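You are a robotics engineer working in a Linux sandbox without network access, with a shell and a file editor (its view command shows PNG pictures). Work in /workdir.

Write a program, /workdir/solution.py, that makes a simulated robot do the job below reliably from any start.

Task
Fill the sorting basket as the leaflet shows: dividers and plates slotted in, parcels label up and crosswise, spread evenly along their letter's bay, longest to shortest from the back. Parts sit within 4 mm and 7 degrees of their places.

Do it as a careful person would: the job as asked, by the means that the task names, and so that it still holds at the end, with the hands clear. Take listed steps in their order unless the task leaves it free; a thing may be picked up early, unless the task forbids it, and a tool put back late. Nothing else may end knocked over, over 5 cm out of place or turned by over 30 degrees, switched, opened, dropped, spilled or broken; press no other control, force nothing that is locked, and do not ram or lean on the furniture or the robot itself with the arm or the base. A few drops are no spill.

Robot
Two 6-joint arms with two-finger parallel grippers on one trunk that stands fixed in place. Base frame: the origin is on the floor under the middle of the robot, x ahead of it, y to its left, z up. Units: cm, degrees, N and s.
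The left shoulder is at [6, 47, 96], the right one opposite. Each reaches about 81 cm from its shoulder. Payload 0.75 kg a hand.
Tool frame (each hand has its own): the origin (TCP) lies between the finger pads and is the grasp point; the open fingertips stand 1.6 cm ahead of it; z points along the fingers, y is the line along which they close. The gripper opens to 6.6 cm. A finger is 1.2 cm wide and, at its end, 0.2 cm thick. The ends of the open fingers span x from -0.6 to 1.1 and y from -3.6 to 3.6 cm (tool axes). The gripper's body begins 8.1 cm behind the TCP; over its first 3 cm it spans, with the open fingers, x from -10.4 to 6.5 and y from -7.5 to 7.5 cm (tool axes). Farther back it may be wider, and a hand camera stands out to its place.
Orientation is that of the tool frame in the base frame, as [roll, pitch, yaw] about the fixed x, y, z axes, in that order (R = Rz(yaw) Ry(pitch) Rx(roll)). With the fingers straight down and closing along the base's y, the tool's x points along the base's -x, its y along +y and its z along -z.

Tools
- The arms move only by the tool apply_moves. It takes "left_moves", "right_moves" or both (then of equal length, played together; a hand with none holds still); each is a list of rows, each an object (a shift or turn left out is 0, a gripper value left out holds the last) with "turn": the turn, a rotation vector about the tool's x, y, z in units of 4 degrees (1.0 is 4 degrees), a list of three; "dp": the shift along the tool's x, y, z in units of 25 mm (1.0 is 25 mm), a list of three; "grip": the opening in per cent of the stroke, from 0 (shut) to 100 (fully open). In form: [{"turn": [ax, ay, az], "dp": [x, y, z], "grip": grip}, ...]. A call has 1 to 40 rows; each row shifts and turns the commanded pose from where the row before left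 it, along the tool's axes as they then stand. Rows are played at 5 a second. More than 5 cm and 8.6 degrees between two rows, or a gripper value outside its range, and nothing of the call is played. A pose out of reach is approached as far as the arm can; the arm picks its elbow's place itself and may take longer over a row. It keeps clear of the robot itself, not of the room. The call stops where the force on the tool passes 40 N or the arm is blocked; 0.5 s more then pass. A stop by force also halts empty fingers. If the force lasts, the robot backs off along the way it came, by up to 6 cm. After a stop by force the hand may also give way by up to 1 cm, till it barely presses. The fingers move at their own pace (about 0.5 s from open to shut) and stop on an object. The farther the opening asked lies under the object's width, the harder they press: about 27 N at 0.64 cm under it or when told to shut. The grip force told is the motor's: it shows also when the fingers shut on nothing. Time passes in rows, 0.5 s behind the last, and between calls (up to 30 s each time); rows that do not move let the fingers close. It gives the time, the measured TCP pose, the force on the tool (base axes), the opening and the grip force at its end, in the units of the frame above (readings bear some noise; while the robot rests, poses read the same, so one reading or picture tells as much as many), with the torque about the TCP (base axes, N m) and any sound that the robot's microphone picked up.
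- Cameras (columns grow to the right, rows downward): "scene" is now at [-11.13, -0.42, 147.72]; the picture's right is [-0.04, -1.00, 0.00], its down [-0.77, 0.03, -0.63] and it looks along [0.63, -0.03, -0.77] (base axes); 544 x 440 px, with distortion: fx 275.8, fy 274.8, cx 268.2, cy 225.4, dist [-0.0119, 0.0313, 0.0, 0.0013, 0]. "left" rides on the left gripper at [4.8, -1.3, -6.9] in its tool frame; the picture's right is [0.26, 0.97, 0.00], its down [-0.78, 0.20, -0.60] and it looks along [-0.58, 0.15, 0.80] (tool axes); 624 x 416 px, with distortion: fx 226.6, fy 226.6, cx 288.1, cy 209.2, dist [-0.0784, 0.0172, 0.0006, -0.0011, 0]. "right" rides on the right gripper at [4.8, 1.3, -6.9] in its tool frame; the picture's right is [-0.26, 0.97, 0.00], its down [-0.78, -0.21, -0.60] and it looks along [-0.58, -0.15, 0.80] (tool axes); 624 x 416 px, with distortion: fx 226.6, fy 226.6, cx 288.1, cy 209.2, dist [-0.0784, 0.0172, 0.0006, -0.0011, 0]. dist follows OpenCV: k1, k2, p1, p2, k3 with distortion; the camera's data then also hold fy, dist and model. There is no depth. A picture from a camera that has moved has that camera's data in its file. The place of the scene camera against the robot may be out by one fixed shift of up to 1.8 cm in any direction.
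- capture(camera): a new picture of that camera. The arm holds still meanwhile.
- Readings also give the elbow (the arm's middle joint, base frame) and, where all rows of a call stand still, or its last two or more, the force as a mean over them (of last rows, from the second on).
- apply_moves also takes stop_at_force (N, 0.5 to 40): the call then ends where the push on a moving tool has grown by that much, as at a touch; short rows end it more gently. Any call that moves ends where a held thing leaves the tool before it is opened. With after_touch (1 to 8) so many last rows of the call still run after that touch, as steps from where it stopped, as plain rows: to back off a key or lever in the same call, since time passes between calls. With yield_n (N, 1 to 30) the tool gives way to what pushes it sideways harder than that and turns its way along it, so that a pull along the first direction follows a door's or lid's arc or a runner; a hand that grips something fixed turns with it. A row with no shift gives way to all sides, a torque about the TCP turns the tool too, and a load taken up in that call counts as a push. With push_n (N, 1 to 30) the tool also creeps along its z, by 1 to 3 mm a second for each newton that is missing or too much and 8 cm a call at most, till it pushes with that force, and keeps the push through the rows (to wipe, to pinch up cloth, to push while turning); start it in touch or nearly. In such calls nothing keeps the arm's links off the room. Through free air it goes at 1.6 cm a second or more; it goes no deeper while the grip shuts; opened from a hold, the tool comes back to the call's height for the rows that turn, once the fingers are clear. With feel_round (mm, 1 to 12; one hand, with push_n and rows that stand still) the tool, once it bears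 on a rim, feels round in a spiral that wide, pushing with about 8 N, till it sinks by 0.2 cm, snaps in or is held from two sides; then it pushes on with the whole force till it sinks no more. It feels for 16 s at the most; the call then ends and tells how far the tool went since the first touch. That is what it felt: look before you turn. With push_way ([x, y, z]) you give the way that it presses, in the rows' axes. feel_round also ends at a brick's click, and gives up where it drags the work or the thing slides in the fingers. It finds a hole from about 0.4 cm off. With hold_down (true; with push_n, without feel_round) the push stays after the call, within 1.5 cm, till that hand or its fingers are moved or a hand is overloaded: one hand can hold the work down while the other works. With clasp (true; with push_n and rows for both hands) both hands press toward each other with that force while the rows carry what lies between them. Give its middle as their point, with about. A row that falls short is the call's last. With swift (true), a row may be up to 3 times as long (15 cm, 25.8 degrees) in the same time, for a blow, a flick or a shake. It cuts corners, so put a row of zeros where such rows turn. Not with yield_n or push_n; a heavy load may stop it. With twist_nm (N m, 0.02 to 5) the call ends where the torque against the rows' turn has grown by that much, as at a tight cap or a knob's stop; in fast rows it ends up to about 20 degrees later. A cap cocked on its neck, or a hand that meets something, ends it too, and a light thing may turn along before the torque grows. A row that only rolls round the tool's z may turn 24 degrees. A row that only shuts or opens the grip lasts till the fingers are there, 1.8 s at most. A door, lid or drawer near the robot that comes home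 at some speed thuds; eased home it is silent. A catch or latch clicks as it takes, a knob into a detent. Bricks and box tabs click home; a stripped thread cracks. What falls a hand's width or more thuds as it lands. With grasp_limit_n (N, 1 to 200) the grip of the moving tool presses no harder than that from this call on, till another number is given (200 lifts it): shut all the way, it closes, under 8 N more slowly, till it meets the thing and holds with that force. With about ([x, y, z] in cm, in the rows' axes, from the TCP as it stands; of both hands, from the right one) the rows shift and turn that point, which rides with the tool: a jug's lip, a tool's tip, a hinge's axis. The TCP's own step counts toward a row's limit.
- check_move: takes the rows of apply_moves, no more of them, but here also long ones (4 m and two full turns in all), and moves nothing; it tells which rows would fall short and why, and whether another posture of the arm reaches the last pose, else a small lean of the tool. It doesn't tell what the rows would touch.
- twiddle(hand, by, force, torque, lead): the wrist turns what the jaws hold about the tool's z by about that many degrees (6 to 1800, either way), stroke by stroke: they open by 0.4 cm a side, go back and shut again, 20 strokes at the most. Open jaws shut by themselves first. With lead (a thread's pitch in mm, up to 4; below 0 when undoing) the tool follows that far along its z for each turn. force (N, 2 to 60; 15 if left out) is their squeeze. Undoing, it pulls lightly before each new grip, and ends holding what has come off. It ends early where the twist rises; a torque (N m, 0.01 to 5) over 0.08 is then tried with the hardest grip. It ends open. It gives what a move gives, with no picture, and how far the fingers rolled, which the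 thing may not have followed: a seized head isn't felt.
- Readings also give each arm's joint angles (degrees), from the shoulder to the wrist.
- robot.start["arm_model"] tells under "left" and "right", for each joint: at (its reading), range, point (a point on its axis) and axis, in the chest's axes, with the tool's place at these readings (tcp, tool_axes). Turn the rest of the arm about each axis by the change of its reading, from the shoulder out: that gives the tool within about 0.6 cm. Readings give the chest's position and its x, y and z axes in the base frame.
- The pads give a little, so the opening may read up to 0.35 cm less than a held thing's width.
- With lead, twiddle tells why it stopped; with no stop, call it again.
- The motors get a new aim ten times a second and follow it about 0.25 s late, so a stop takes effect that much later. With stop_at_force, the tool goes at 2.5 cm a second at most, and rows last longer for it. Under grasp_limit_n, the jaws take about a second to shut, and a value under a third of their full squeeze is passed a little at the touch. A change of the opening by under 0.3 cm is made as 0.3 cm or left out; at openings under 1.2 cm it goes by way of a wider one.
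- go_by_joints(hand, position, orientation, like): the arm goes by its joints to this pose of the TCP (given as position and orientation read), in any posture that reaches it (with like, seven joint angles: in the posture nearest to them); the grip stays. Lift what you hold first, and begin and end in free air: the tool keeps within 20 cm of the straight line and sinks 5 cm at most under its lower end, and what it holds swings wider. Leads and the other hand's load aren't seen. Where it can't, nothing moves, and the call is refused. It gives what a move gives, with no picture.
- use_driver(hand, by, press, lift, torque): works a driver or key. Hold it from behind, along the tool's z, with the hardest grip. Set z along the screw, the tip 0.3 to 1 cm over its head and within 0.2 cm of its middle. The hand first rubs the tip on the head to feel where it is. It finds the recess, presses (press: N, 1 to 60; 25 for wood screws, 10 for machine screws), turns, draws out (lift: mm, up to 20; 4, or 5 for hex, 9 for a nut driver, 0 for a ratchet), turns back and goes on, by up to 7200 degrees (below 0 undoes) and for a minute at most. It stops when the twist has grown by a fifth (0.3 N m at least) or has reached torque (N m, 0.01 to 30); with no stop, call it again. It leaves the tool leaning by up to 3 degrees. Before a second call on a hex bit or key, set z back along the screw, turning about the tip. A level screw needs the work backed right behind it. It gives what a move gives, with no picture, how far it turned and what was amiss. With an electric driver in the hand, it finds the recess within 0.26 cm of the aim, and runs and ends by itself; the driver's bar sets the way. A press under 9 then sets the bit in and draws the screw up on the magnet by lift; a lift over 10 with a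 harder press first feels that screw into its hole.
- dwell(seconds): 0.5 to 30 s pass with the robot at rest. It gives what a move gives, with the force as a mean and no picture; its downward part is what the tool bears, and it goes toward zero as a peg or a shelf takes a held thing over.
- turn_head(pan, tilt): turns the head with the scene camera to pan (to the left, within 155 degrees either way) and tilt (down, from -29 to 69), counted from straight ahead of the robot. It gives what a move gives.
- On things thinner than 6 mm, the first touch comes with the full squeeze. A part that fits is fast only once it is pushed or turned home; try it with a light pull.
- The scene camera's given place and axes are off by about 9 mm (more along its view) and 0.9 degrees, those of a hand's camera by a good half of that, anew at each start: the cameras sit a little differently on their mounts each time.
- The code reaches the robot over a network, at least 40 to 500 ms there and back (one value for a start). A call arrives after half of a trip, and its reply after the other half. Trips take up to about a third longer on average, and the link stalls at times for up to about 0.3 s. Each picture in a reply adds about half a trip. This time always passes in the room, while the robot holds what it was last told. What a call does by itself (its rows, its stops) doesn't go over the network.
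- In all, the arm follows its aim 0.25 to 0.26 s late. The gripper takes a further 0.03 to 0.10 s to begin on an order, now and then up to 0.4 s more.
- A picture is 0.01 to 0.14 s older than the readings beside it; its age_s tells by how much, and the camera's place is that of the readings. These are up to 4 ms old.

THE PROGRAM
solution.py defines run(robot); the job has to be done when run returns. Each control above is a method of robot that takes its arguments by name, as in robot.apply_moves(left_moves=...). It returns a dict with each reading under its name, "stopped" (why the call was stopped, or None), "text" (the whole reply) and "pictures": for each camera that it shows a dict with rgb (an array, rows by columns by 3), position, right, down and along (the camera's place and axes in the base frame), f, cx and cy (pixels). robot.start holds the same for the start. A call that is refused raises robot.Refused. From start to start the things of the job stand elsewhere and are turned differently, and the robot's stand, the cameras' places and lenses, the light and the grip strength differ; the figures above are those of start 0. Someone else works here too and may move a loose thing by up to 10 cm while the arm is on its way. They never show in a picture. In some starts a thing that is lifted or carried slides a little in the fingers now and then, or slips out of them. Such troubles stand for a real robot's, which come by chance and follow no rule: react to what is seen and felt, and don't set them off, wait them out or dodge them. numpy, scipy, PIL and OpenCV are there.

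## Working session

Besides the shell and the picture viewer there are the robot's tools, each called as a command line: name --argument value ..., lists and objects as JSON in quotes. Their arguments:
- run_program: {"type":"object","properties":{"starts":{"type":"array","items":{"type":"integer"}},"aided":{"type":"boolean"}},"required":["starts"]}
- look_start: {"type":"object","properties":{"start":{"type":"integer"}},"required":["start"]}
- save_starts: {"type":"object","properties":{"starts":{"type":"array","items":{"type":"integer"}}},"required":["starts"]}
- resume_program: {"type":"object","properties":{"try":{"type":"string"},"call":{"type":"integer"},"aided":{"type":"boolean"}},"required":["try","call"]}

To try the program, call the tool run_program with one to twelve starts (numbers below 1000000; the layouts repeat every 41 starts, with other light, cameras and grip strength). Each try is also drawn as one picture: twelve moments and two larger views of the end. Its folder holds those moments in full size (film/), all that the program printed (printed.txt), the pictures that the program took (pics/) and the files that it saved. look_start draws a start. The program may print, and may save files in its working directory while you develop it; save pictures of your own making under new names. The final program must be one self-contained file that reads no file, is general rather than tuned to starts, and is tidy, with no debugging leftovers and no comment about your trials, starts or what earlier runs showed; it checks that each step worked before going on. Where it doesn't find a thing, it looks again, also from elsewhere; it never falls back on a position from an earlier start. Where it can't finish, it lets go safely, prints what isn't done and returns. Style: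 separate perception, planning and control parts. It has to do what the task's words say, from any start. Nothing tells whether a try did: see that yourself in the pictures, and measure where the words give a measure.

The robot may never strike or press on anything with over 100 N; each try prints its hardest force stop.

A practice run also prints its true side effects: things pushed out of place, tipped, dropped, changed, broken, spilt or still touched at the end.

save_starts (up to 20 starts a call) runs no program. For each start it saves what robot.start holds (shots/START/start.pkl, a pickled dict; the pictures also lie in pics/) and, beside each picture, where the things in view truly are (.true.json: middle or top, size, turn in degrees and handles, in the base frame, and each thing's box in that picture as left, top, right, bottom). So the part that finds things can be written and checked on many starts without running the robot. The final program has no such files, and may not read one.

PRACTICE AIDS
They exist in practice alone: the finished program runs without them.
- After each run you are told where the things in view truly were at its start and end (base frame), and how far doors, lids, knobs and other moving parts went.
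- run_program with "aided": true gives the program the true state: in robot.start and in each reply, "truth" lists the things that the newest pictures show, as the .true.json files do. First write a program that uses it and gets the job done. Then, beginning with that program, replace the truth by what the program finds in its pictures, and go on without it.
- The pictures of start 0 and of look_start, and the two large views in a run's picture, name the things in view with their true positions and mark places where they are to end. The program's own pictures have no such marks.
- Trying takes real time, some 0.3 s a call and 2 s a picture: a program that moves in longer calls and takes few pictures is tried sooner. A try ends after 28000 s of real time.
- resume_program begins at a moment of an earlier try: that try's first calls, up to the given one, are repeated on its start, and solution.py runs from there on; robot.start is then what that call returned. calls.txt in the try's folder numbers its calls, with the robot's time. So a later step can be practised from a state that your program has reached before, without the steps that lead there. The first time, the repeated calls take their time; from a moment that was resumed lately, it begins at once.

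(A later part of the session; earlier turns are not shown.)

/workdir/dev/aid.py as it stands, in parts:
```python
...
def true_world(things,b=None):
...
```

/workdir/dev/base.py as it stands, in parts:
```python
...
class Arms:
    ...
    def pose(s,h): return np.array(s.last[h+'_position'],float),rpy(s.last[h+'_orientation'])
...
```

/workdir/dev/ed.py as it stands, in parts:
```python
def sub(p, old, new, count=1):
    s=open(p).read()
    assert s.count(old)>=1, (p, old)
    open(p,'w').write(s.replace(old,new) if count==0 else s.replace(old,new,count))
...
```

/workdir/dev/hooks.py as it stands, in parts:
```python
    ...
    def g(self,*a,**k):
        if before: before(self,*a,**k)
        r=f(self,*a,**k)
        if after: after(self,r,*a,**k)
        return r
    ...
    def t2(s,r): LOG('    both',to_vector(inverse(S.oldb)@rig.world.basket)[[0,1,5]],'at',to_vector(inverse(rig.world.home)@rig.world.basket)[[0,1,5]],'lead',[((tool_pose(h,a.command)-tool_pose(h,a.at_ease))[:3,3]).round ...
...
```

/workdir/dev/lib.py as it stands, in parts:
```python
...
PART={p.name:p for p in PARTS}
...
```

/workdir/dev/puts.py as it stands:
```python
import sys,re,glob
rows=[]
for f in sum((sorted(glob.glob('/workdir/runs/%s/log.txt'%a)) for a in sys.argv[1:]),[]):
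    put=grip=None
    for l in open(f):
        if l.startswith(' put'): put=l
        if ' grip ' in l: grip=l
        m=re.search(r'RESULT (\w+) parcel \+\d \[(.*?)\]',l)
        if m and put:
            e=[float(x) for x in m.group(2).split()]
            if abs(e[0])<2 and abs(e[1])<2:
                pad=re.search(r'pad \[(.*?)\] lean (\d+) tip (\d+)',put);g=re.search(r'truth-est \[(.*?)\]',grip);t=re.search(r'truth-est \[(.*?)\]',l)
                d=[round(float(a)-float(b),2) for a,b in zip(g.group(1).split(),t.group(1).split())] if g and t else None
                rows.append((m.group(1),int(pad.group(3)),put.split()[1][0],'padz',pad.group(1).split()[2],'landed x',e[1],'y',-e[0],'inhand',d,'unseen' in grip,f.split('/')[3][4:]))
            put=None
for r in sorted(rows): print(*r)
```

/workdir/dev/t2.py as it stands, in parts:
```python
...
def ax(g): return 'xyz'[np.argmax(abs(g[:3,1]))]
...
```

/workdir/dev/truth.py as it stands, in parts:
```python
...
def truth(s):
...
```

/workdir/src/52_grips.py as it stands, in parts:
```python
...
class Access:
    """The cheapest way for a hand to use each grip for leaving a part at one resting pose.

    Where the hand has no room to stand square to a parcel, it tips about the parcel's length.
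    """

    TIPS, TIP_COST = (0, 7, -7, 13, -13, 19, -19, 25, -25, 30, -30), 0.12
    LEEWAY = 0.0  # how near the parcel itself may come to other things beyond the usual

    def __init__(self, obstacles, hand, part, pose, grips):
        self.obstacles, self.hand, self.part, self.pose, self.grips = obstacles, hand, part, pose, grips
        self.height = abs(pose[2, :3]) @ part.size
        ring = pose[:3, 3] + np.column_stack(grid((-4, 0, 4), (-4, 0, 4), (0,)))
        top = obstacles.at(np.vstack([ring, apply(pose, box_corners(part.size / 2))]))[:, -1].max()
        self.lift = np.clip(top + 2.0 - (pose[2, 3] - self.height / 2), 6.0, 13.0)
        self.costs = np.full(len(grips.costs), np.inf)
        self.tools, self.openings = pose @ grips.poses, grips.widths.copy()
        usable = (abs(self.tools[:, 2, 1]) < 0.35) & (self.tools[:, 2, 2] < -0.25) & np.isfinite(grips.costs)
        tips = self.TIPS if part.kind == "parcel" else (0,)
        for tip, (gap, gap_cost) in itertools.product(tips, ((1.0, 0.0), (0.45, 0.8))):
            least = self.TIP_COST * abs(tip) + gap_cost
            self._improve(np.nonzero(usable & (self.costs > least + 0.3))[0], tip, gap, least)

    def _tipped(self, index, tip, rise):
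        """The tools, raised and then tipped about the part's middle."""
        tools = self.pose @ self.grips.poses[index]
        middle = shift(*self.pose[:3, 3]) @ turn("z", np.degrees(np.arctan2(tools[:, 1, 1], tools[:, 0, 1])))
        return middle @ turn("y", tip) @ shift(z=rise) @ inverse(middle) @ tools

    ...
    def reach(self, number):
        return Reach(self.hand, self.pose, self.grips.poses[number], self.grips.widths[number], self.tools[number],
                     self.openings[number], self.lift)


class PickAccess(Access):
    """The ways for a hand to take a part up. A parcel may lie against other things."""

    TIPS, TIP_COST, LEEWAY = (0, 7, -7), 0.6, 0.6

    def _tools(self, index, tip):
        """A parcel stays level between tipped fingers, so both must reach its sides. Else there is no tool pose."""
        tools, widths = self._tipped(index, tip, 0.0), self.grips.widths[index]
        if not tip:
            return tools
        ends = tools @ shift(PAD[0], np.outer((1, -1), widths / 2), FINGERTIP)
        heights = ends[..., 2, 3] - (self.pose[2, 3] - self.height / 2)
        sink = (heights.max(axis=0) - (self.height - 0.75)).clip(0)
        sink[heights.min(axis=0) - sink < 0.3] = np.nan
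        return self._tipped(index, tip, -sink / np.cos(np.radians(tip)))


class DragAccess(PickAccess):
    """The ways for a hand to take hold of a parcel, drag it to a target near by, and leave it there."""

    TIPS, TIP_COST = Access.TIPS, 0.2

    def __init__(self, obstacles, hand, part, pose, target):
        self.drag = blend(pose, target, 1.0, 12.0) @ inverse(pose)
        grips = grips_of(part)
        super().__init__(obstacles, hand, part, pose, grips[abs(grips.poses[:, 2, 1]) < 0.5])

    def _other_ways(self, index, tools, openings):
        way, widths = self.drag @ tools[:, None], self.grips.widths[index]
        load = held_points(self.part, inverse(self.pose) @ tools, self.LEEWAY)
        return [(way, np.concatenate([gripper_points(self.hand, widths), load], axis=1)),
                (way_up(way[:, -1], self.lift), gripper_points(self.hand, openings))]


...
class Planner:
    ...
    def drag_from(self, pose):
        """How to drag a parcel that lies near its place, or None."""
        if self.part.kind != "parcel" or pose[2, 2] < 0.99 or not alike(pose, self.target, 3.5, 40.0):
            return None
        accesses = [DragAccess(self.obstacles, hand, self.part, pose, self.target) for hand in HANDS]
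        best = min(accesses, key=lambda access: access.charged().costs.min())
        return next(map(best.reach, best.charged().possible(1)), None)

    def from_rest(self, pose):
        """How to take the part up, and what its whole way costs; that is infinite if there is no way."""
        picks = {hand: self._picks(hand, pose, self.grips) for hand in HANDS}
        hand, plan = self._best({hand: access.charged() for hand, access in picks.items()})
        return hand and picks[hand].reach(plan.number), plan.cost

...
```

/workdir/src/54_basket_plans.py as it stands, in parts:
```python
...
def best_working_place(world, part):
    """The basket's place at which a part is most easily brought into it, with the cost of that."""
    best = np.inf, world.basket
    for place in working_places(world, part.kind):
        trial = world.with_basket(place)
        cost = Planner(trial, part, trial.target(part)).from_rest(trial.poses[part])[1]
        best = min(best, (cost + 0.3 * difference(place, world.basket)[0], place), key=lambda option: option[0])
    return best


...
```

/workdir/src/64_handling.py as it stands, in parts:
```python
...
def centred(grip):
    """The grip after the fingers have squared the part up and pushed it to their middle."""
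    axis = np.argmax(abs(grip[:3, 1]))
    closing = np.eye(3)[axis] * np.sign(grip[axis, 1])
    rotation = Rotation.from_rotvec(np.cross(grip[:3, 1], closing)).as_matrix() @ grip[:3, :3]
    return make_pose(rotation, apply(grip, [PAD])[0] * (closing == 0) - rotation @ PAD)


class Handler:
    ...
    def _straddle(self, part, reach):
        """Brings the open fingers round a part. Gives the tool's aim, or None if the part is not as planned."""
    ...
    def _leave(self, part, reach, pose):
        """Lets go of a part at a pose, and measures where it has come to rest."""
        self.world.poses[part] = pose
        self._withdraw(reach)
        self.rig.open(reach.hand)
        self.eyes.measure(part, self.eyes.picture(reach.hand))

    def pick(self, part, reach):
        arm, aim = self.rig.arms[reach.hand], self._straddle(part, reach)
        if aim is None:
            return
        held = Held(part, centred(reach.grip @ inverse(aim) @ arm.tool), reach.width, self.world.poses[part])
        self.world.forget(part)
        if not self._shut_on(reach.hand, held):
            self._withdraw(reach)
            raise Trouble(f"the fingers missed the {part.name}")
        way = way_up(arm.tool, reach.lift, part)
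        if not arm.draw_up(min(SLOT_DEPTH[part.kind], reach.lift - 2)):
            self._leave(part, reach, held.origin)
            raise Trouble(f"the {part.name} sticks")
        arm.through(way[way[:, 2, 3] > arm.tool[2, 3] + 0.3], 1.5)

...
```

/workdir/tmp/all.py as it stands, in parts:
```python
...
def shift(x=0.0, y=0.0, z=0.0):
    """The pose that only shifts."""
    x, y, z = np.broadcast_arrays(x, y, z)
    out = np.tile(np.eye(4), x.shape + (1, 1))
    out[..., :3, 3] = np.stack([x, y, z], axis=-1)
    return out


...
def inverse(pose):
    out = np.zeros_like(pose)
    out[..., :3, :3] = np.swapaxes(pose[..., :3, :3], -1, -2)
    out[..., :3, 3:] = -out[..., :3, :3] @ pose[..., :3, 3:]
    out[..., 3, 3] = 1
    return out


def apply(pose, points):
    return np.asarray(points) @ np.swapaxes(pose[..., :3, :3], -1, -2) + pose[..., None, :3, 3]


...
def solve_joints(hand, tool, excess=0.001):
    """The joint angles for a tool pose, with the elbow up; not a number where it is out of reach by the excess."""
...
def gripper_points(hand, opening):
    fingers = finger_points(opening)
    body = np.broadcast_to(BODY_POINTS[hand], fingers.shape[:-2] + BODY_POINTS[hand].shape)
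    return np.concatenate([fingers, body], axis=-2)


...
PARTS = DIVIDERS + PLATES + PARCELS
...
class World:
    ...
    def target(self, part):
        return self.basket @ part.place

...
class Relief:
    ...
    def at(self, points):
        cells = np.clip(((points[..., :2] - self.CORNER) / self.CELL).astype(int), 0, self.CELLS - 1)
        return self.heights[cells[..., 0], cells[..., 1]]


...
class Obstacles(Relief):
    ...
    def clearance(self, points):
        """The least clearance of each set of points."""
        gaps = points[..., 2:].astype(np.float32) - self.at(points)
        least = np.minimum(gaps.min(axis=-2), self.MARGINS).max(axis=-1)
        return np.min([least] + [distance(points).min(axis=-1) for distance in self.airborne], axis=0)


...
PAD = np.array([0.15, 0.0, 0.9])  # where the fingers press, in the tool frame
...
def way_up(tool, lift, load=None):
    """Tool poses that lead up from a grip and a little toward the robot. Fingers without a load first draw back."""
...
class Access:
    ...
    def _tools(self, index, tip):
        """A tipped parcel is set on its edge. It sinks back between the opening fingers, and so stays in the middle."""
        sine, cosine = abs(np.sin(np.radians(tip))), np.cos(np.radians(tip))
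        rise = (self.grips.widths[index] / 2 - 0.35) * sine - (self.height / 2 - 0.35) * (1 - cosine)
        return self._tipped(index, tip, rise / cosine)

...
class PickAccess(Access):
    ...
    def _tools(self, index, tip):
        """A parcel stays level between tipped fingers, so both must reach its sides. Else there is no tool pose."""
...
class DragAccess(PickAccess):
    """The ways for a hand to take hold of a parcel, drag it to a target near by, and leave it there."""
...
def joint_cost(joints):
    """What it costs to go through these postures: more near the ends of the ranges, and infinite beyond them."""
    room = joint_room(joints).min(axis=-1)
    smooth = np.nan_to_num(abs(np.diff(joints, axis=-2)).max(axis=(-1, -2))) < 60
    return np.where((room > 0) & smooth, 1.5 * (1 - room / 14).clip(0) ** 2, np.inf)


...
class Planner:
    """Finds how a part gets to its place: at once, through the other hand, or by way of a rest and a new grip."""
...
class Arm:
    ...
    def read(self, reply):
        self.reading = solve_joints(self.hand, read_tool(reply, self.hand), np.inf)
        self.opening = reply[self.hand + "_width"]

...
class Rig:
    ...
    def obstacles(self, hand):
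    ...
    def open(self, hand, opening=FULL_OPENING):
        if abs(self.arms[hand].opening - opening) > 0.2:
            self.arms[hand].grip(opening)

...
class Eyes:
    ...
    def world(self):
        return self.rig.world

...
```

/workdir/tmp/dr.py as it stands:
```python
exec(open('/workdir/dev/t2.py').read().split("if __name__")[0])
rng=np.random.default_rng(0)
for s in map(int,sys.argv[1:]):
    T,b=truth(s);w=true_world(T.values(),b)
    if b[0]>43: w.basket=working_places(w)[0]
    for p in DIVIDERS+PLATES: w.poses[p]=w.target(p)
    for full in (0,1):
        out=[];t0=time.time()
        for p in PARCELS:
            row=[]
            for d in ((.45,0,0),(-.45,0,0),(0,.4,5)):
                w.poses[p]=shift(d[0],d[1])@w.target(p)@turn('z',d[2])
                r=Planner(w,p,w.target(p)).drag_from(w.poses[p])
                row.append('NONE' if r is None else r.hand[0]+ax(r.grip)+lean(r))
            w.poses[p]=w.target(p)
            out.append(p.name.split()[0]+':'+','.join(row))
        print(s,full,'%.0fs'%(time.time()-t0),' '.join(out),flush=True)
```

```bash
cd /workdir && cat > tmp/dr2.py <<'E'
exec(open('/workdir/dev/t2.py').read().split("if __name__")[0])
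T,b=truth(12);w=true_world(T.values(),b)
for p in PARTS: w.poses[p]=w.target(p)
for name,hand in (('tiny parcel','left'),('wide parcel','right')):
  p=PART[name];pose=shift(-.3,0)@w.target(p);P=Planner(w,p,w.target(p))
  A=DragAccess(P.obstacles,hand,p,pose,w.target(p));g=A.grips
  t=pose@g.poses;usable=np.nonzero((abs(t[:,2,1])<.35)&(t[:,2,2]<-.25))[0]
  rows=[]
  for tip in (0,7,-7,10,-10,13,-13,16,-16,19,-19):
    tools=A._tools(usable,tip);ok=~np.isnan(tools).any(axis=(1,2));idx=usable[ok];tools=tools[ok]
    if not len(idx): continue
    op=np.minimum(g.widths[idx]+.9+A.height*abs(np.sin(np.radians(tip)))/2,6.6)
    pts=apply(tools,gripper_points(hand,op));cl=P.obstacles.clearance(pts)
    jc=joint_cost(solve_joints(hand,way_up(tools,A.lift)))
    for k in range(len(idx)):
        if np.isfinite(jc[k]):
            gaps=pts[k][:,2]-P.obstacles.at(pts[k])[:,1];j=np.argmin(gaps)
            up=P.obstacles.clearance(apply(way_up(tools[k],A.lift),gripper_points(hand,op[k])))
            rows.append((round(float(gaps[j]),2),ax(g.poses[idx[k]]),tip,round(np.degrees(np.arccos(-t[idx[k],2,2]))),apply(g.poses[idx[k]],[PAD])[0].round(1).tolist(),gripper_points(hand,op[k])[j].round(1).tolist(),apply(inverse(w.basket),[pts[k][j]])[0].round(1).tolist(),up.round(2).tolist()))
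  for a in 'xy':
    for r in sorted([r for r in rows if r[1]==a],reverse=True)[:5]: print(name,r)
E
python3 tmp/dr2.py 2>&1 | grep -v Warn; python3 dev/puts.py '017*' | tail -50
```

```text
tiny parcel (-2.2, 'x', 0, 0, [0.0, 0.0, 0.4], [-2.2, 5.1, -3.4], [-12.1, 6.1, 5.6], [-1.399999976158142, 0.0, 0.5, 1.0, 1.5, 2.0799999237060547, 2.5999999046325684])
tiny parcel (-2.2, 'x', 0, 0, [0.0, 0.0, 0.4], [-2.2, -5.1, -3.4], [-7.5, 6.1, 5.6], [-1.399999976158142, 0.0, 0.5, 1.0, 1.5, 1.6799999475479126, 2.5999999046325684])
tiny parcel (-2.56, 'x', -7, 10, [-0.0, 0.0, 0.4], [2.1, -7.7, -7.4], [-6.4, 19.8, 8.1], [-2.4700000286102295, -0.4000000059604645, 0.25, 0.8199999928474426, 1.5, 2.25, 2.2699999809265137])
tiny parcel (-2.6, 'x', 0, 0, [0.0, 0.0, 0.0], [-2.2, 5.1, -3.4], [-12.1, 6.1, 5.2], [-1.7999999523162842, 0.0, 0.5, 1.0, 1.5, 1.6799999475479126, 2.25])
tiny parcel (-2.6, 'x', 0, 0, [0.0, 0.0, 0.0], [-2.2, -5.1, -3.4], [-7.5, 6.1, 5.2], [-1.7999999523162842, 0.0, 0.5, 1.0, 1.5, 1.5, 2.200000047683716])
tiny parcel (-0.16, 'y', 10, 0, [1.4, 0.0, 0.4], [-2.1, -6.2, -7.4], [-14.3, 7.5, 10.5], [-0.1599999964237213, 0.75, 1.0, 1.0, 1.0, 1.2300000190734863, 2.9000000953674316])
tiny parcel (-0.16, 'y', 10, 0, [0.7, 0.0, 0.4], [-2.1, -6.2, -7.4], [-14.3, 8.2, 10.5], [-0.1599999964237213, 0.75, 1.0, 1.0, 1.0, 1.2300000190734863, 2.9000000953674316])
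tiny parcel (-0.16, 'y', 10, 0, [0.0, 0.0, 0.4], [-2.1, -6.2, -7.4], [-14.3, 8.9, 10.5], [-0.1599999964237213, 0.75, 1.0, 1.0, 1.0, 1.2300000190734863, 2.9000000953674316])
tiny parcel (-0.16, 'y', -10, 0, [1.4, 0.0, 0.4], [-2.1, 6.2, -7.4], [-14.3, 12.0, 10.5], [-0.1599999964237213, 0.75, 1.0, 1.0, 1.0, 1.2300000190734863, 2.9000000953674316])
tiny parcel (-0.16, 'y', -10, 0, [0.7, 0.0, 0.4], [-2.1, 6.2, -7.4], [-14.3, 12.7, 10.5], [-0.1599999964237213, 0.75, 1.0, 1.0, 1.0, 1.2300000190734863, 2.9000000953674316])
wide parcel (0.17, 'y', 7, 0, [0.0, 0.0, 0.4], [-2.1, -7.7, -7.4], [14.3, -8.9, 10.9], [0.17000000178813934, 0.6200000047683716, 1.0, 1.0, 3.0, 3.0, 3.0])
wide parcel (0.17, 'y', 7, 0, [-0.7, 0.0, 0.4], [-2.1, -7.7, -7.4], [14.3, -8.2, 10.9], [0.17000000178813934, 0.6200000047683716, 1.0, 1.0, 3.0, 3.0, 3.0])
wide parcel (0.17, 'y', 7, 0, [-1.4, 0.0, 0.4], [-2.1, -7.7, -7.4], [14.3, -7.5, 10.9], [0.17000000178813934, 0.6200000047683716, 1.0, 1.0, 2.569999933242798, 3.0, 3.0])
wide parcel (0.17, 'y', 7, 0, [-2.1, 0.0, 0.4], [-2.1, -7.7, -7.4], [14.3, -6.8, 10.9], [0.17000000178813934, 0.5, 1.0, 1.0, 2.25, 3.0, 3.0])
wide parcel (0.17, 'y', -7, 0, [0.0, 0.0, 0.4], [-2.1, 7.7, -7.4], [14.3, -13.4, 10.9], [0.17000000178813934, 0.6200000047683716, 1.0, 1.0, 3.0, 3.0, 3.0])
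flat 7 l padz 0.49 landed x 0.03 y 0.07 inhand [0.02, -0.03, 0.17] False start0
flat 7 l padz 0.62 landed x -0.12 y 0.27 inhand [-0.09, 0.37, 0.38] False start4
flat 13 l padz 0.27 landed x -0.09 y -0.26 inhand [0.06, -0.07, 0.18] False start12
long 13 r padz 0.08 landed x 0.06 y -0.04 inhand [-0.03, -0.07, 0.01] False start12
long 19 r padz 0.32 landed x 0.02 y 0.0 inhand [-0.05, -0.01, 0.02] False start0
long 30 r padz 0.36 landed x 0.46 y 0.57 inhand [0.03, 0.1, 0.19] False start4
roll 0 l padz 0.27 landed x 0.09 y -0.21 inhand [0.03, -0.12, 0.05] False start0
roll 0 l padz 0.41 landed x 0.02 y -0.1 inhand [-0.03, -0.15, 0.22] False start4
roll 0 l padz 0.83 landed x -0.21 y -0.04 inhand [-0.23, -0.13, 0.1] False start12
short 0 l padz 0.4 landed x 0.06 y 0.09 inhand [0.14, -0.07, 0.07] False start0
short 7 l padz 0.57 landed x 0.09 y -0.14 inhand [-0.01, -0.06, 0.11] False start4
short 13 l padz 0.47 landed x 0.03 y -0.09 inhand [-0.04, -0.1, 0.06] False start12
slim 13 l padz 0.4 landed x -0.09 y -0.11 inhand [0.09, -0.03, 0.13] False start12
slim 13 l padz 0.42 landed x -0.15 y 0.1 inhand [0.05, 0.03, 0.08] False start0
slim 13 l padz 1.01 landed x -0.02 y -0.33 inhand [0.15, -0.2, 0.02] True start4
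square 0 r padz 0.16 landed x 0.17 y 0.05 inhand [-0.02, -0.02, 0.1] False start4
square 0 r padz 0.26 landed x 0.05 y -0.04 inhand [-0.01, -0.04, -0.06] False start12
square 0 r padz 0.39 landed x -0.05 y 0.17 inhand [0.01, -0.08, 0.02] False start0
stubby 13 l padz 0.09 landed x 0.16 y -0.62 inhand [0.02, -0.02, 0.04] False start4
stubby 13 l padz 0.31 landed x -0.12 y 0.12 inhand [-0.07, 0.17, 0.08] False start0
thick 19 l padz -0.15 landed x 0.15 y 0.04 inhand [-0.04, 0.03, 0.07] False start0
thick 25 l padz -0.06 landed x -0.14 y 0.18 inhand [-0.08, 0.12, 0.03] False start12
thick 25 l padz 0.37 landed x 0.01 y -0.09 inhand [0.04, -0.02, 0.05] False start4
tiny 19 l padz 0.45 landed x -0.19 y 0.14 inhand [0.02, 0.17, 0.2] False start12
tiny 19 l padz 0.53 landed x 0.02 y 0.03 inhand [0.02, 0.21, 0.27] False start4
tiny 30 l padz 0.79 landed x 0.12 y 0.33 inhand [-0.03, 0.29, 0.49] False start0
wide 13 r padz 0.34 landed x -0.03 y -0.03 inhand [0.07, -0.13, 0.01] False start0
wide 13 r padz 0.47 landed x 0.06 y 0.39 inhand [0.11, 0.27, 0.13] False start4
wide 19 r padz 0.75 landed x 0.12 y 0.1 inhand [0.12, 0.07, 0.11] False start12
```

```bash
cd /workdir && cat > tmp/e1.py <<'E'
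import sys;sys.path.insert(0,'/workdir/dev')
from ed import *
p='src/52_grips.py'
sub(p,'''    TIPS, TIP_COST, LEEWAY = (0, 7, -7), 0.6, 0.6
''','''    TIPS, TIP_COST, LEEWAY = (0, 7, -7), 0.6, 0.6
    RISE = 0.0  # how far over their grip tipped fingers take hold, if the parcel is high enough
''')
sub(p,'''        sink = (heights.max(axis=0) - (self.height - 0.75)).clip(0)
        sink[heights.min(axis=0) - sink < 0.3] = np.nan
        return self._tipped(index, tip, -sink / np.cos(np.radians(tip)))
''','''        rise = np.minimum(self.height - 0.62 - heights.max(axis=0), self.RISE)
        rise[heights.min(axis=0) + rise < 0.3] = np.nan
        return self._tipped(index, tip, rise / np.cos(np.radians(tip)))
''')
sub(p,'''    TIPS, TIP_COST = Access.TIPS, 0.2
''','''    TIPS, TIP_COST, RISE = (0, 7, -7, 10, -10, 13, -13, 16, -16, 19, -19, 25, -25), 0.2, 0.4
''')
sub('src/64_handling.py','centred(reach.grip @ inverse(aim) @ arm.tool), reach.width, self.world.poses[part])','centred(inverse(origin) @ arm.tool), reach.width, origin)')
sub('src/64_handling.py','''        arm, aim = self.rig.arms[reach.hand], self._straddle(part, reach)
        if aim is None:
            return
        held = Held''','''        if self._straddle(part, reach) is None:
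            return
        arm, origin = self.rig.arms[reach.hand], self.world.poses[part]
        held = Held''')
sub('src/64_handling.py','self._leave(part, reach, held.origin)','self._leave(part, reach, origin)')
E
python3 tmp/e1.py; (python3 tmp/dr.py 4 12 > tmp/d1.txt 2>&1 & python3 tmp/dr.py 10 0 > tmp/d2.txt 2>&1; wait; cat tmp/d1.txt tmp/d2.txt | sed -E 's/(flat|roll|short|square):[^ ]* //g')
```

```text
4 0 21s thick:lyl0/t25,lyl0/t16,lyl0/t19 tiny:lyl0/t13,lyl0/t13,lyl0/t13 long:ryl20/t19,ryl20/t19,ryl10/t25 slim:ryl10/t13,ryl0/t10,ryl10/t13 wide:ryl0/t13,ryl0/t13,ryl0/t13 stubby:ryl0/t7,ryl0/t10,ryl0/t7
4 1 18s thick:lyl0/t16,lyl0/t13,lyl0/t16 tiny:NONE,NONE,NONE long:ryl20/t19,ryl20/t16,NONE slim:ryl10/t13,ryl0/t10,ryl10/t13 wide:ryl0/t13,NONE,ryl0/t10 stubby:ryl0/t7,ryl0/t10,ryl0/t7
12 0 22s thick:lyl0/t25,lyl0/t16,lyl0/t19 tiny:lyl0/t13,lyl0/t13,lyl0/t13 long:ryl0/t16,ryl0/t13,ryl0/t13 slim:ryl0/t10,ryl0/t13,ryl0/t10 wide:ryl0/t13,ryl0/t13,ryl0/t13 stubby:ryl0/t7,ryl0/t10,ryl0/t7
12 1 21s thick:lyl0/t16,lyl0/t13,lyl0/t16 tiny:NONE,NONE,NONE long:ryl0/t13,ryl0/t10,ryl0/t13 slim:ryl0/t10,ryl0/t13,ryl0/t10 wide:ryl0/t13,NONE,ryl0/t10 stubby:ryl0/t7,ryl0/t10,ryl0/t7
10 0 23s thick:lyl0/t16,lyl0/t16,lyl0/t19 tiny:lyl0/t13,lyl0/t13,lyl0/t13 long:lyl10/t16,lyl10/t13,lyl10/t13 slim:lyl0/t10,lyl0/t13,lyl0/t10 wide:ryl0/t13,ryl0/t13,ryl0/t13 stubby:ryl0/t7,ryl0/t10,ryl0/t7
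10 1 21s thick:lyl0/t16,lyl0/t13,lyl0/t16 tiny:NONE,NONE,NONE long:lyl10/t13,lyl10/t10,lyl10/t10 slim:lyl0/t10,lyl0/t13,lyl0/t10 wide:ryl0/t13,NONE,ryl0/t10 stubby:ryl0/t7,ryl0/t10,ryl0/t7
0 0 21s thick:lyl0/t16,lyl0/t16,lyl0/t19 tiny:lyl0/t13,lyl0/t13,lyl0/t13 long:ryl10/t16,ryl10/t13,ryl10/t13 slim:ryl0/t10,ryl0/t13,ryl0/t10 wide:ryl0/t13,ryl0/t13,ryl0/t13 stubby:ryl0/t7,ryl0/t10,ryl0/t7
0 1 20s thick:lyl0/t16,lyl0/t13,lyl0/t16 tiny:NONE,NONE,NONE long:ryl10/t13,ryl10/t10,ryl10/t13 slim:ryl0/t10,ryl0/t13,ryl0/t10 wide:ryl0/t13,NONE,ryl0/t10 stubby:ryl0/t7,ryl0/t10,ryl0/t7
```

```bash
cd /workdir && cat > tmp/e1.py <<'E'
import sys;sys.path.insert(0,'/workdir/dev')
from ed import *
p='src/52_grips.py'
sub(p,'''    LEEWAY = 0.0  #''','''    GAPS = ((1.0, 0.0), (0.45, 0.8))  # between the open fingers and the part, each with its cost
    LEEWAY = 0.0  #''')
sub(p,'itertools.product(tips, ((1.0, 0.0), (0.45, 0.8)))','itertools.product(tips, self.GAPS)')
sub(p,'''25, -25), 0.2, 0.4
''','''25, -25), 0.2, 0.4
    GAPS = Access.GAPS + ((0.15, 3.5),)
''')
p='src/54_basket_plans.py'
sub(p,'''        cost = Planner(trial, part, trial.target(part)).from_rest(trial.poses[part])[1]
''','''        planner, pose = Planner(trial, part, trial.target(part)), trial.poses[part]
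        cost = 0.0 if planner.drag_from(pose) else planner.from_rest(pose)[1]
''')
E
python3 tmp/e1.py; python3 tmp/dr.py 12 | sed -E 's/(flat|roll|short|square):[^ ]* //g'; dev/mk.sh e10 && rm -rf src_018 && cp -r src src_018
```

```text
12 0 32s thick:lyl0/t25,lyl0/t16,lyl0/t19 tiny:lyl0/t13,lyl0/t13,lyl0/t13 long:ryl0/t16,ryl0/t13,ryl0/t13 slim:ryl0/t10,ryl0/t13,ryl0/t10 wide:ryl0/t13,ryl0/t13,ryl0/t13 stubby:ryl0/t7,ryl0/t10,ryl0/t7
12 1 29s thick:lyl0/t16,lyl0/t13,lyl0/t16 tiny:NONE,lyl0/t13,lyl0/t13 long:ryl0/t13,ryl0/t10,ryl0/t13 slim:ryl0/t10,ryl0/t13,ryl0/t10 wide:ryl0/t13,ryl0/t10,ryl0/t10 stubby:ryl0/t7,ryl0/t10,ryl0/t7
```

run_program --starts '[10,15,26,2]' --aided true

```text
start 10: the program ran to its end; ended at 8840 s after 3792 calls; force stops 0; side effects: none; picture: runs/018_start10/film.png
truly, at the start (base frame, cm): basket divider middle [55.0, -30.0, 79.7], turned -90.0 degrees; basket divider middle [55.0, -35.2, 79.7], turned -90.0 degrees; blue letter plate middle [60.0, -21.5, 78.5], turned -90.0 degrees; green letter plate middle [69.0, -21.5, 78.5], turned -90.0 degrees; yellow letter plate middle [64.5, -21.5, 78.5], turned -90.0 degrees; thick parcel middle [57.3, 43.8, 77.8], turned -103.0 degrees; flat parcel middle [50.5, -22.0, 76.7], turned -98.0 degrees; roll parcel middle [41.5, 32.5, 77.0], turned -78.0 degrees; tiny parcel middle [67.2, 33.7, 76.7], turned -101.0 degrees; long parcel middle [41.5, 43.5, 77.3], turned -95.0 degrees; short parcel middle [60.9, 33.4, 77.1], turned 68.0 degrees; slim parcel middle [50.2, 44.5, 76.8], turned -104.0 degrees; wide parcel middle [41.5, -22.0, 77.1], turned -83.0 degrees; square parcel middle [50.3, 33.5, 77.4], turned -94.0 degrees; stubby parcel middle [68.2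, 44.0, 77.2], turned -75.0 degrees; sorting basket middle [56.2, 6.0, 82.2], turned -90.0 degrees
truly, at the end (base frame, cm): basket divider middle [56.4, 0.4, 80.1], turned -90.0 degrees; basket divider middle [56.3, 11.6, 80.1], turned -90.0 degrees; blue letter plate middle [71.1, 17.3, 89.8], turned -90.0 degrees; green letter plate middle [65.5, 4.5, 76.4], turned -108.0 degrees; yellow letter plate middle [71.2, -5.1, 89.9], turned -90.0 degrees; thick parcel middle [64.6, 17.4, 78.2], turned -90.0 degrees; flat parcel middle [57.7, 17.2, 77.1], turned -89.0 degrees; roll parcel middle [51.8, 17.2, 77.4], turned -90.0 degrees; tiny parcel middle [46.5, 17.4, 77.1], turned -89.0 degrees; long parcel middle [63.7, 6.3, 78.1], turned -91.0 degrees; short parcel middle [56.1, 6.1, 77.5], turned -90.0 degrees; slim parcel middle [48.0, 6.0, 77.2], turned -92.0 degrees; wide parcel middle [64.1, -5.2, 77.5], turned -89.0 degrees; square parcel middle [56.0, -5.1, 77.8], turned -89.0 degrees; stubby parcel middle [48.0, -5.3, 77.6], turned -89.0 degrees
truly, parts that move: right drawer of the table slides from 0 (shut) to 310 (open) mm: 0 at the start, 0 to 0 on the way, 0 at the end; left drawer of the table slides from 0 (shut) to 310 (open) mm: 0 at the start, 0 to 0 on the way, 0 at the end
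no way to bring the plate B to its place
no way to bring the long parcel to its place
trouble: the fingers missed the stubby parcel
trouble: something is in the way of the right arm
trouble: something is in the way of the right arm
trouble: something is in the way of the right arm
trouble: something is in the way of the right arm
trouble: something is in the way of the right arm
trouble: something is in the way of the right arm
trouble: something is in the way of the right arm
trouble: something is in the way of the right arm
trouble: something is in the way of the right arm
trouble: something is in the way of the right arm
trouble: something is in the way of the right arm
trouble: something is in the way of the right arm
trouble: something is in the way of the right arm
trouble: something is in the way of the right arm
trouble: something is in the way of the right arm
trouble: something is in the way of the right arm
trouble: something is in the way of the right arm
trouble: something is in the way of the right arm
trouble: something is in the way of the right arm
trouble: something is in the way of the right arm
trouble: something is in the way of the right arm
trouble: something is in the way of the right arm
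trouble: something is in the way of the right arm
trouble: something is in the way of the right arm
trouble: something is in the way of the right arm
no way to bring the plate B to its place
Not in place: plate B.

start 15: the program ran to its end; ended at 5573 s after 3352 calls; force stops 0; side effects: none; picture: runs/018_start15/film.png
truly, at the start (base frame, cm): basket divider middle [50.0, -50.0, 79.7], turned -90.0 degrees; basket divider middle [50.0, -55.2, 79.7], turned -90.0 degrees; blue letter plate middle [55.0, -41.5, 78.5], turned -90.0 degrees; green letter plate middle [64.0, -41.5, 78.5], turned -90.0 degrees; yellow letter plate middle [59.5, -41.5, 78.5], turned -90.0 degrees; thick parcel middle [54.0, 23.5, 77.8], turned -84.0 degrees; flat parcel middle [45.5, -42.0, 76.7], turned -98.0 degrees; roll parcel middle [36.5, 12.5, 77.0], turned -78.0 degrees; tiny parcel middle [63.0, 12.0, 76.7], turned -100.0 degrees; long parcel middle [36.5, 23.5, 77.3], turned -95.0 degrees; short parcel middle [54.2, 12.8, 77.1], turned -86.0 degrees; slim parcel middle [44.7, 21.5, 76.8], turned -81.0 degrees; wide parcel middle [36.5, -42.0, 77.1], turned -83.0 degrees; square parcel middle [45.3, 13.5, 77.4], turned -94.0 degrees; stubby parcel middle [63.2, 24.0, 77.2], turned -75.0 degrees
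truly, at the end (base frame, cm): basket divider middle [51.2, -8.4, 80.1], turned -90.0 degrees; basket divider middle [51.5, -19.6, 80.1], turned -90.0 degrees; blue letter plate middle [66.3, -2.5, 90.0], turned -90.0 degrees; green letter plate middle [66.3, -14.0, 89.8], turned -90.0 degrees; yellow letter plate middle [66.3, -25.2, 89.8], turned -90.0 degrees; thick parcel middle [58.7, -3.2, 78.2], turned -96.0 degrees; flat parcel middle [52.8, -3.0, 77.1], turned -94.0 degrees; roll parcel middle [47.0, -2.8, 77.4], turned -91.0 degrees; tiny parcel middle [41.7, -2.8, 77.1], turned -90.0 degrees; long parcel middle [59.0, -14.0, 77.7], turned -91.0 degrees; short parcel middle [51.2, -14.0, 77.5], turned -91.0 degrees; slim parcel middle [43.4, -13.9, 77.2], turned -89.0 degrees; wide parcel middle [59.3, -25.2, 77.5], turned -90.0 degrees; square parcel middle [51.2, -25.3, 77.8], turned -89.0 degrees; stubby parcel middle [43.4, -25.1, 77.6], turned -90.0 degrees
truly, parts that move: right drawer of the table slides from 0 (shut) to 310 (open) mm: 0 at the start, 0 to 0 on the way, 0 at the end; left drawer of the table slides from 0 (shut) to 310 (open) mm: 0 at the start, 0 to 0 on the way, 0 at the end
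trouble: the plate A does not go in
trouble: the plate A does not go in
trouble: the plate A does not go in
trouble: the plate A does not go in
trouble: the plate A does not go in
trouble: the plate A does not go in
trouble: the plate A does not go in
trouble: the plate A does not go in
trouble: the plate A does not go in
trouble: the plate A does not go in
trouble: the plate A does not go in
trouble: something is in the way of the right arm
trouble: something is in the way of the right arm
trouble: something is in the way of the right arm
trouble: something is in the way of the right arm
trouble: something is in the way of the left arm
trouble: the fingers missed the plate A
the plate A is not to be found
trouble: something is in the way of the left arm
trouble: something is in the way of the left arm
trouble: something is in the way of the right arm
trouble: something is in the way of the right arm
trouble: something is in the way of the right arm
the plate A is not to be found
trouble: the fingers missed the thick parcel
trouble: something is in the way of the right arm
trouble: something is in the way of the right arm
trouble: something is in the way of the right arm
trouble: something is in the way of the right arm
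trouble: something is in the way of the right arm
trouble: something is in the way of the right arm
trouble: something is in the way of the right arm
trouble: something is in the way of the right arm
trouble: something is in the way of the right arm
trouble: something is in the way of the right arm
trouble: something is in the way of the right arm
trouble: something is in the way of the right arm
trouble: something is in the way of the right arm
trouble: something is in the way of the right arm
no way to bring the thick parcel to its place
the plate A is not to be found
no way to bring the thick parcel to its place
Not in place: plate A, thick parcel.

start 26: the program ran to its end; ended at 2493 s after 1225 calls; force stops 0; side effects: none; picture: runs/018_start26/film.png
truly, at the start (base frame, cm): basket divider middle [50.0, -40.0, 79.7], turned -90.0 degrees; basket divider middle [50.0, -45.2, 79.7], turned -90.0 degrees; blue letter plate middle [55.0, -31.5, 78.5], turned -90.0 degrees; green letter plate middle [64.0, -31.5, 78.5], turned -90.0 degrees; yellow letter plate middle [59.5, -31.5, 78.5], turned -90.0 degrees; thick parcel middle [54.9, 30.7, 77.8], turned 4.0 degrees; flat parcel middle [45.5, -32.0, 76.7], turned -98.0 degrees; roll parcel middle [36.5, 22.5, 77.0], turned -78.0 degrees; tiny parcel middle [60.7, 21.3, 76.7], turned -35.0 degrees; long parcel middle [36.5, 33.5, 77.3], turned -95.0 degrees; short parcel middle [44.3, 36.9, 77.1], turned -161.0 degrees; slim parcel middle [45.6, 30.3, 76.8], turned -11.0 degrees; wide parcel middle [36.5, -32.0, 77.1], turned -83.0 degrees; square parcel middle [45.3, 23.5, 77.4], turned -94.0 degrees; stubby parcel middle [54.8, 41.1, 76.9], turned 103.0 degrees; sorting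 basket middle [51.2, -4.0, 82.2], turned -90.0 degrees
truly, at the end (base frame, cm): basket divider middle [51.1, 1.5, 80.1], turned -90.0 degrees; basket divider middle [51.3, -9.7, 80.1], turned -90.0 degrees; blue letter plate middle [66.3, 7.1, 89.8], turned -90.0 degrees; green letter plate middle [64.0, -31.6, 77.2], turned -88.0 degrees; yellow letter plate middle [66.3, -15.3, 89.8], turned -90.0 degrees; thick parcel middle [59.8, 7.2, 78.2], turned -90.0 degrees; flat parcel middle [53.0, 7.2, 77.1], turned -89.0 degrees; roll parcel middle [47.0, 7.2, 77.4], turned -90.0 degrees; tiny parcel middle [41.6, 7.2, 77.1], turned -91.0 degrees; long parcel middle [59.1, -4.1, 77.7], turned -89.0 degrees; short parcel middle [51.1, -4.2, 77.5], turned -90.0 degrees; slim parcel middle [43.4, -4.0, 77.2], turned -89.0 degrees; wide parcel middle [59.3, -15.2, 77.5], turned -89.0 degrees; square parcel middle [51.2, -15.3, 77.8], turned -89.0 degrees; stubby parcel middle [43.2, -15.3, 77.6], turned -90.0 degrees
truly, parts that move: right drawer of the table slides from 0 (shut) to 310 (open) mm: 0 at the start, 0 to 0 on the way, 0 at the end; left drawer of the table slides from 0 (shut) to 310 (open) mm: 0 at the start, 0 to 0 on the way, 0 at the end
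trouble: the fingers missed the plate B
the plate B is not to be found
trouble: the fingers missed the short parcel
trouble: the fingers missed the plate B
no way to bring the plate B to its place
no way to bring the square parcel to its place
the plate B is not to be found
no way to bring the square parcel to its place
trouble: something is in the way of the right arm
Not in place: plate B, square parcel.

start 2: the program ran to its end; ended at 1396 s after 782 calls; force stops 0; side effects: none; picture: runs/018_start2/film.png
truly, at the start (base frame, cm): basket divider middle [45.0, -30.0, 79.7], turned -90.0 degrees; basket divider middle [45.0, -35.2, 79.7], turned -90.0 degrees; blue letter plate middle [50.0, -21.5, 78.5], turned -90.0 degrees; green letter plate middle [59.0, -21.5, 78.5], turned -90.0 degrees; yellow letter plate middle [54.5, -21.5, 78.5], turned -90.0 degrees; thick parcel middle [47.8, 45.1, 77.8], turned 35.0 degrees; flat parcel middle [40.5, -22.0, 76.7], turned -98.0 degrees; roll parcel middle [33.4, 32.7, 77.0], turned -101.0 degrees; tiny parcel middle [56.6, 35.9, 76.7], turned -123.0 degrees; long parcel middle [31.5, 43.5, 77.3], turned -95.0 degrees; short parcel middle [49.2, 32.8, 77.1], turned -86.0 degrees; slim parcel middle [39.5, 42.7, 76.8], turned -89.0 degrees; wide parcel middle [31.5, -22.0, 77.1], turned -83.0 degrees; square parcel middle [40.3, 33.5, 77.4], turned -94.0 degrees; stubby parcel middle [58.2, 44.0, 77.2], turned -75.0 degrees; sorting basket middle [46.2, 6.0, 82.2], turned -90.0 degrees
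truly, at the end (base frame, cm): basket divider middle [46.2, 11.7, 80.1], turned -90.0 degrees; basket divider middle [46.4, 0.4, 80.1], turned -90.0 degrees; blue letter plate middle [61.4, 17.2, 89.8], turned -90.0 degrees; green letter plate middle [61.3, 5.9, 89.8], turned -90.0 degrees; yellow letter plate middle [61.3, -5.3, 89.8], turned -90.0 degrees; thick parcel middle [55.0, 17.1, 78.2], turned -88.0 degrees; flat parcel middle [48.0, 17.2, 77.1], turned -90.0 degrees; roll parcel middle [42.0, 17.4, 77.4], turned -91.0 degrees; tiny parcel middle [36.7, 17.5, 77.1], turned -92.0 degrees; long parcel middle [54.1, 5.9, 77.7], turned -91.0 degrees; short parcel middle [46.1, 6.0, 77.5], turned -91.0 degrees; slim parcel middle [38.2, 6.2, 77.2], turned -90.0 degrees; wide parcel middle [54.3, -5.4, 77.5], turned -89.0 degrees; square parcel middle [46.1, -5.2, 77.8], turned -88.0 degrees; stubby parcel middle [38.2, -5.1, 77.6], turned -90.0 degrees
truly, parts that move: right drawer of the table slides from 0 (shut) to 310 (open) mm: 0 at the start, 0 to 0 on the way, 0 at the end; left drawer of the table slides from 0 (shut) to 310 (open) mm: 0 at the start, 0 to 0 on the way, 0 at the end
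The basket is filled as the leaflet shows.
```

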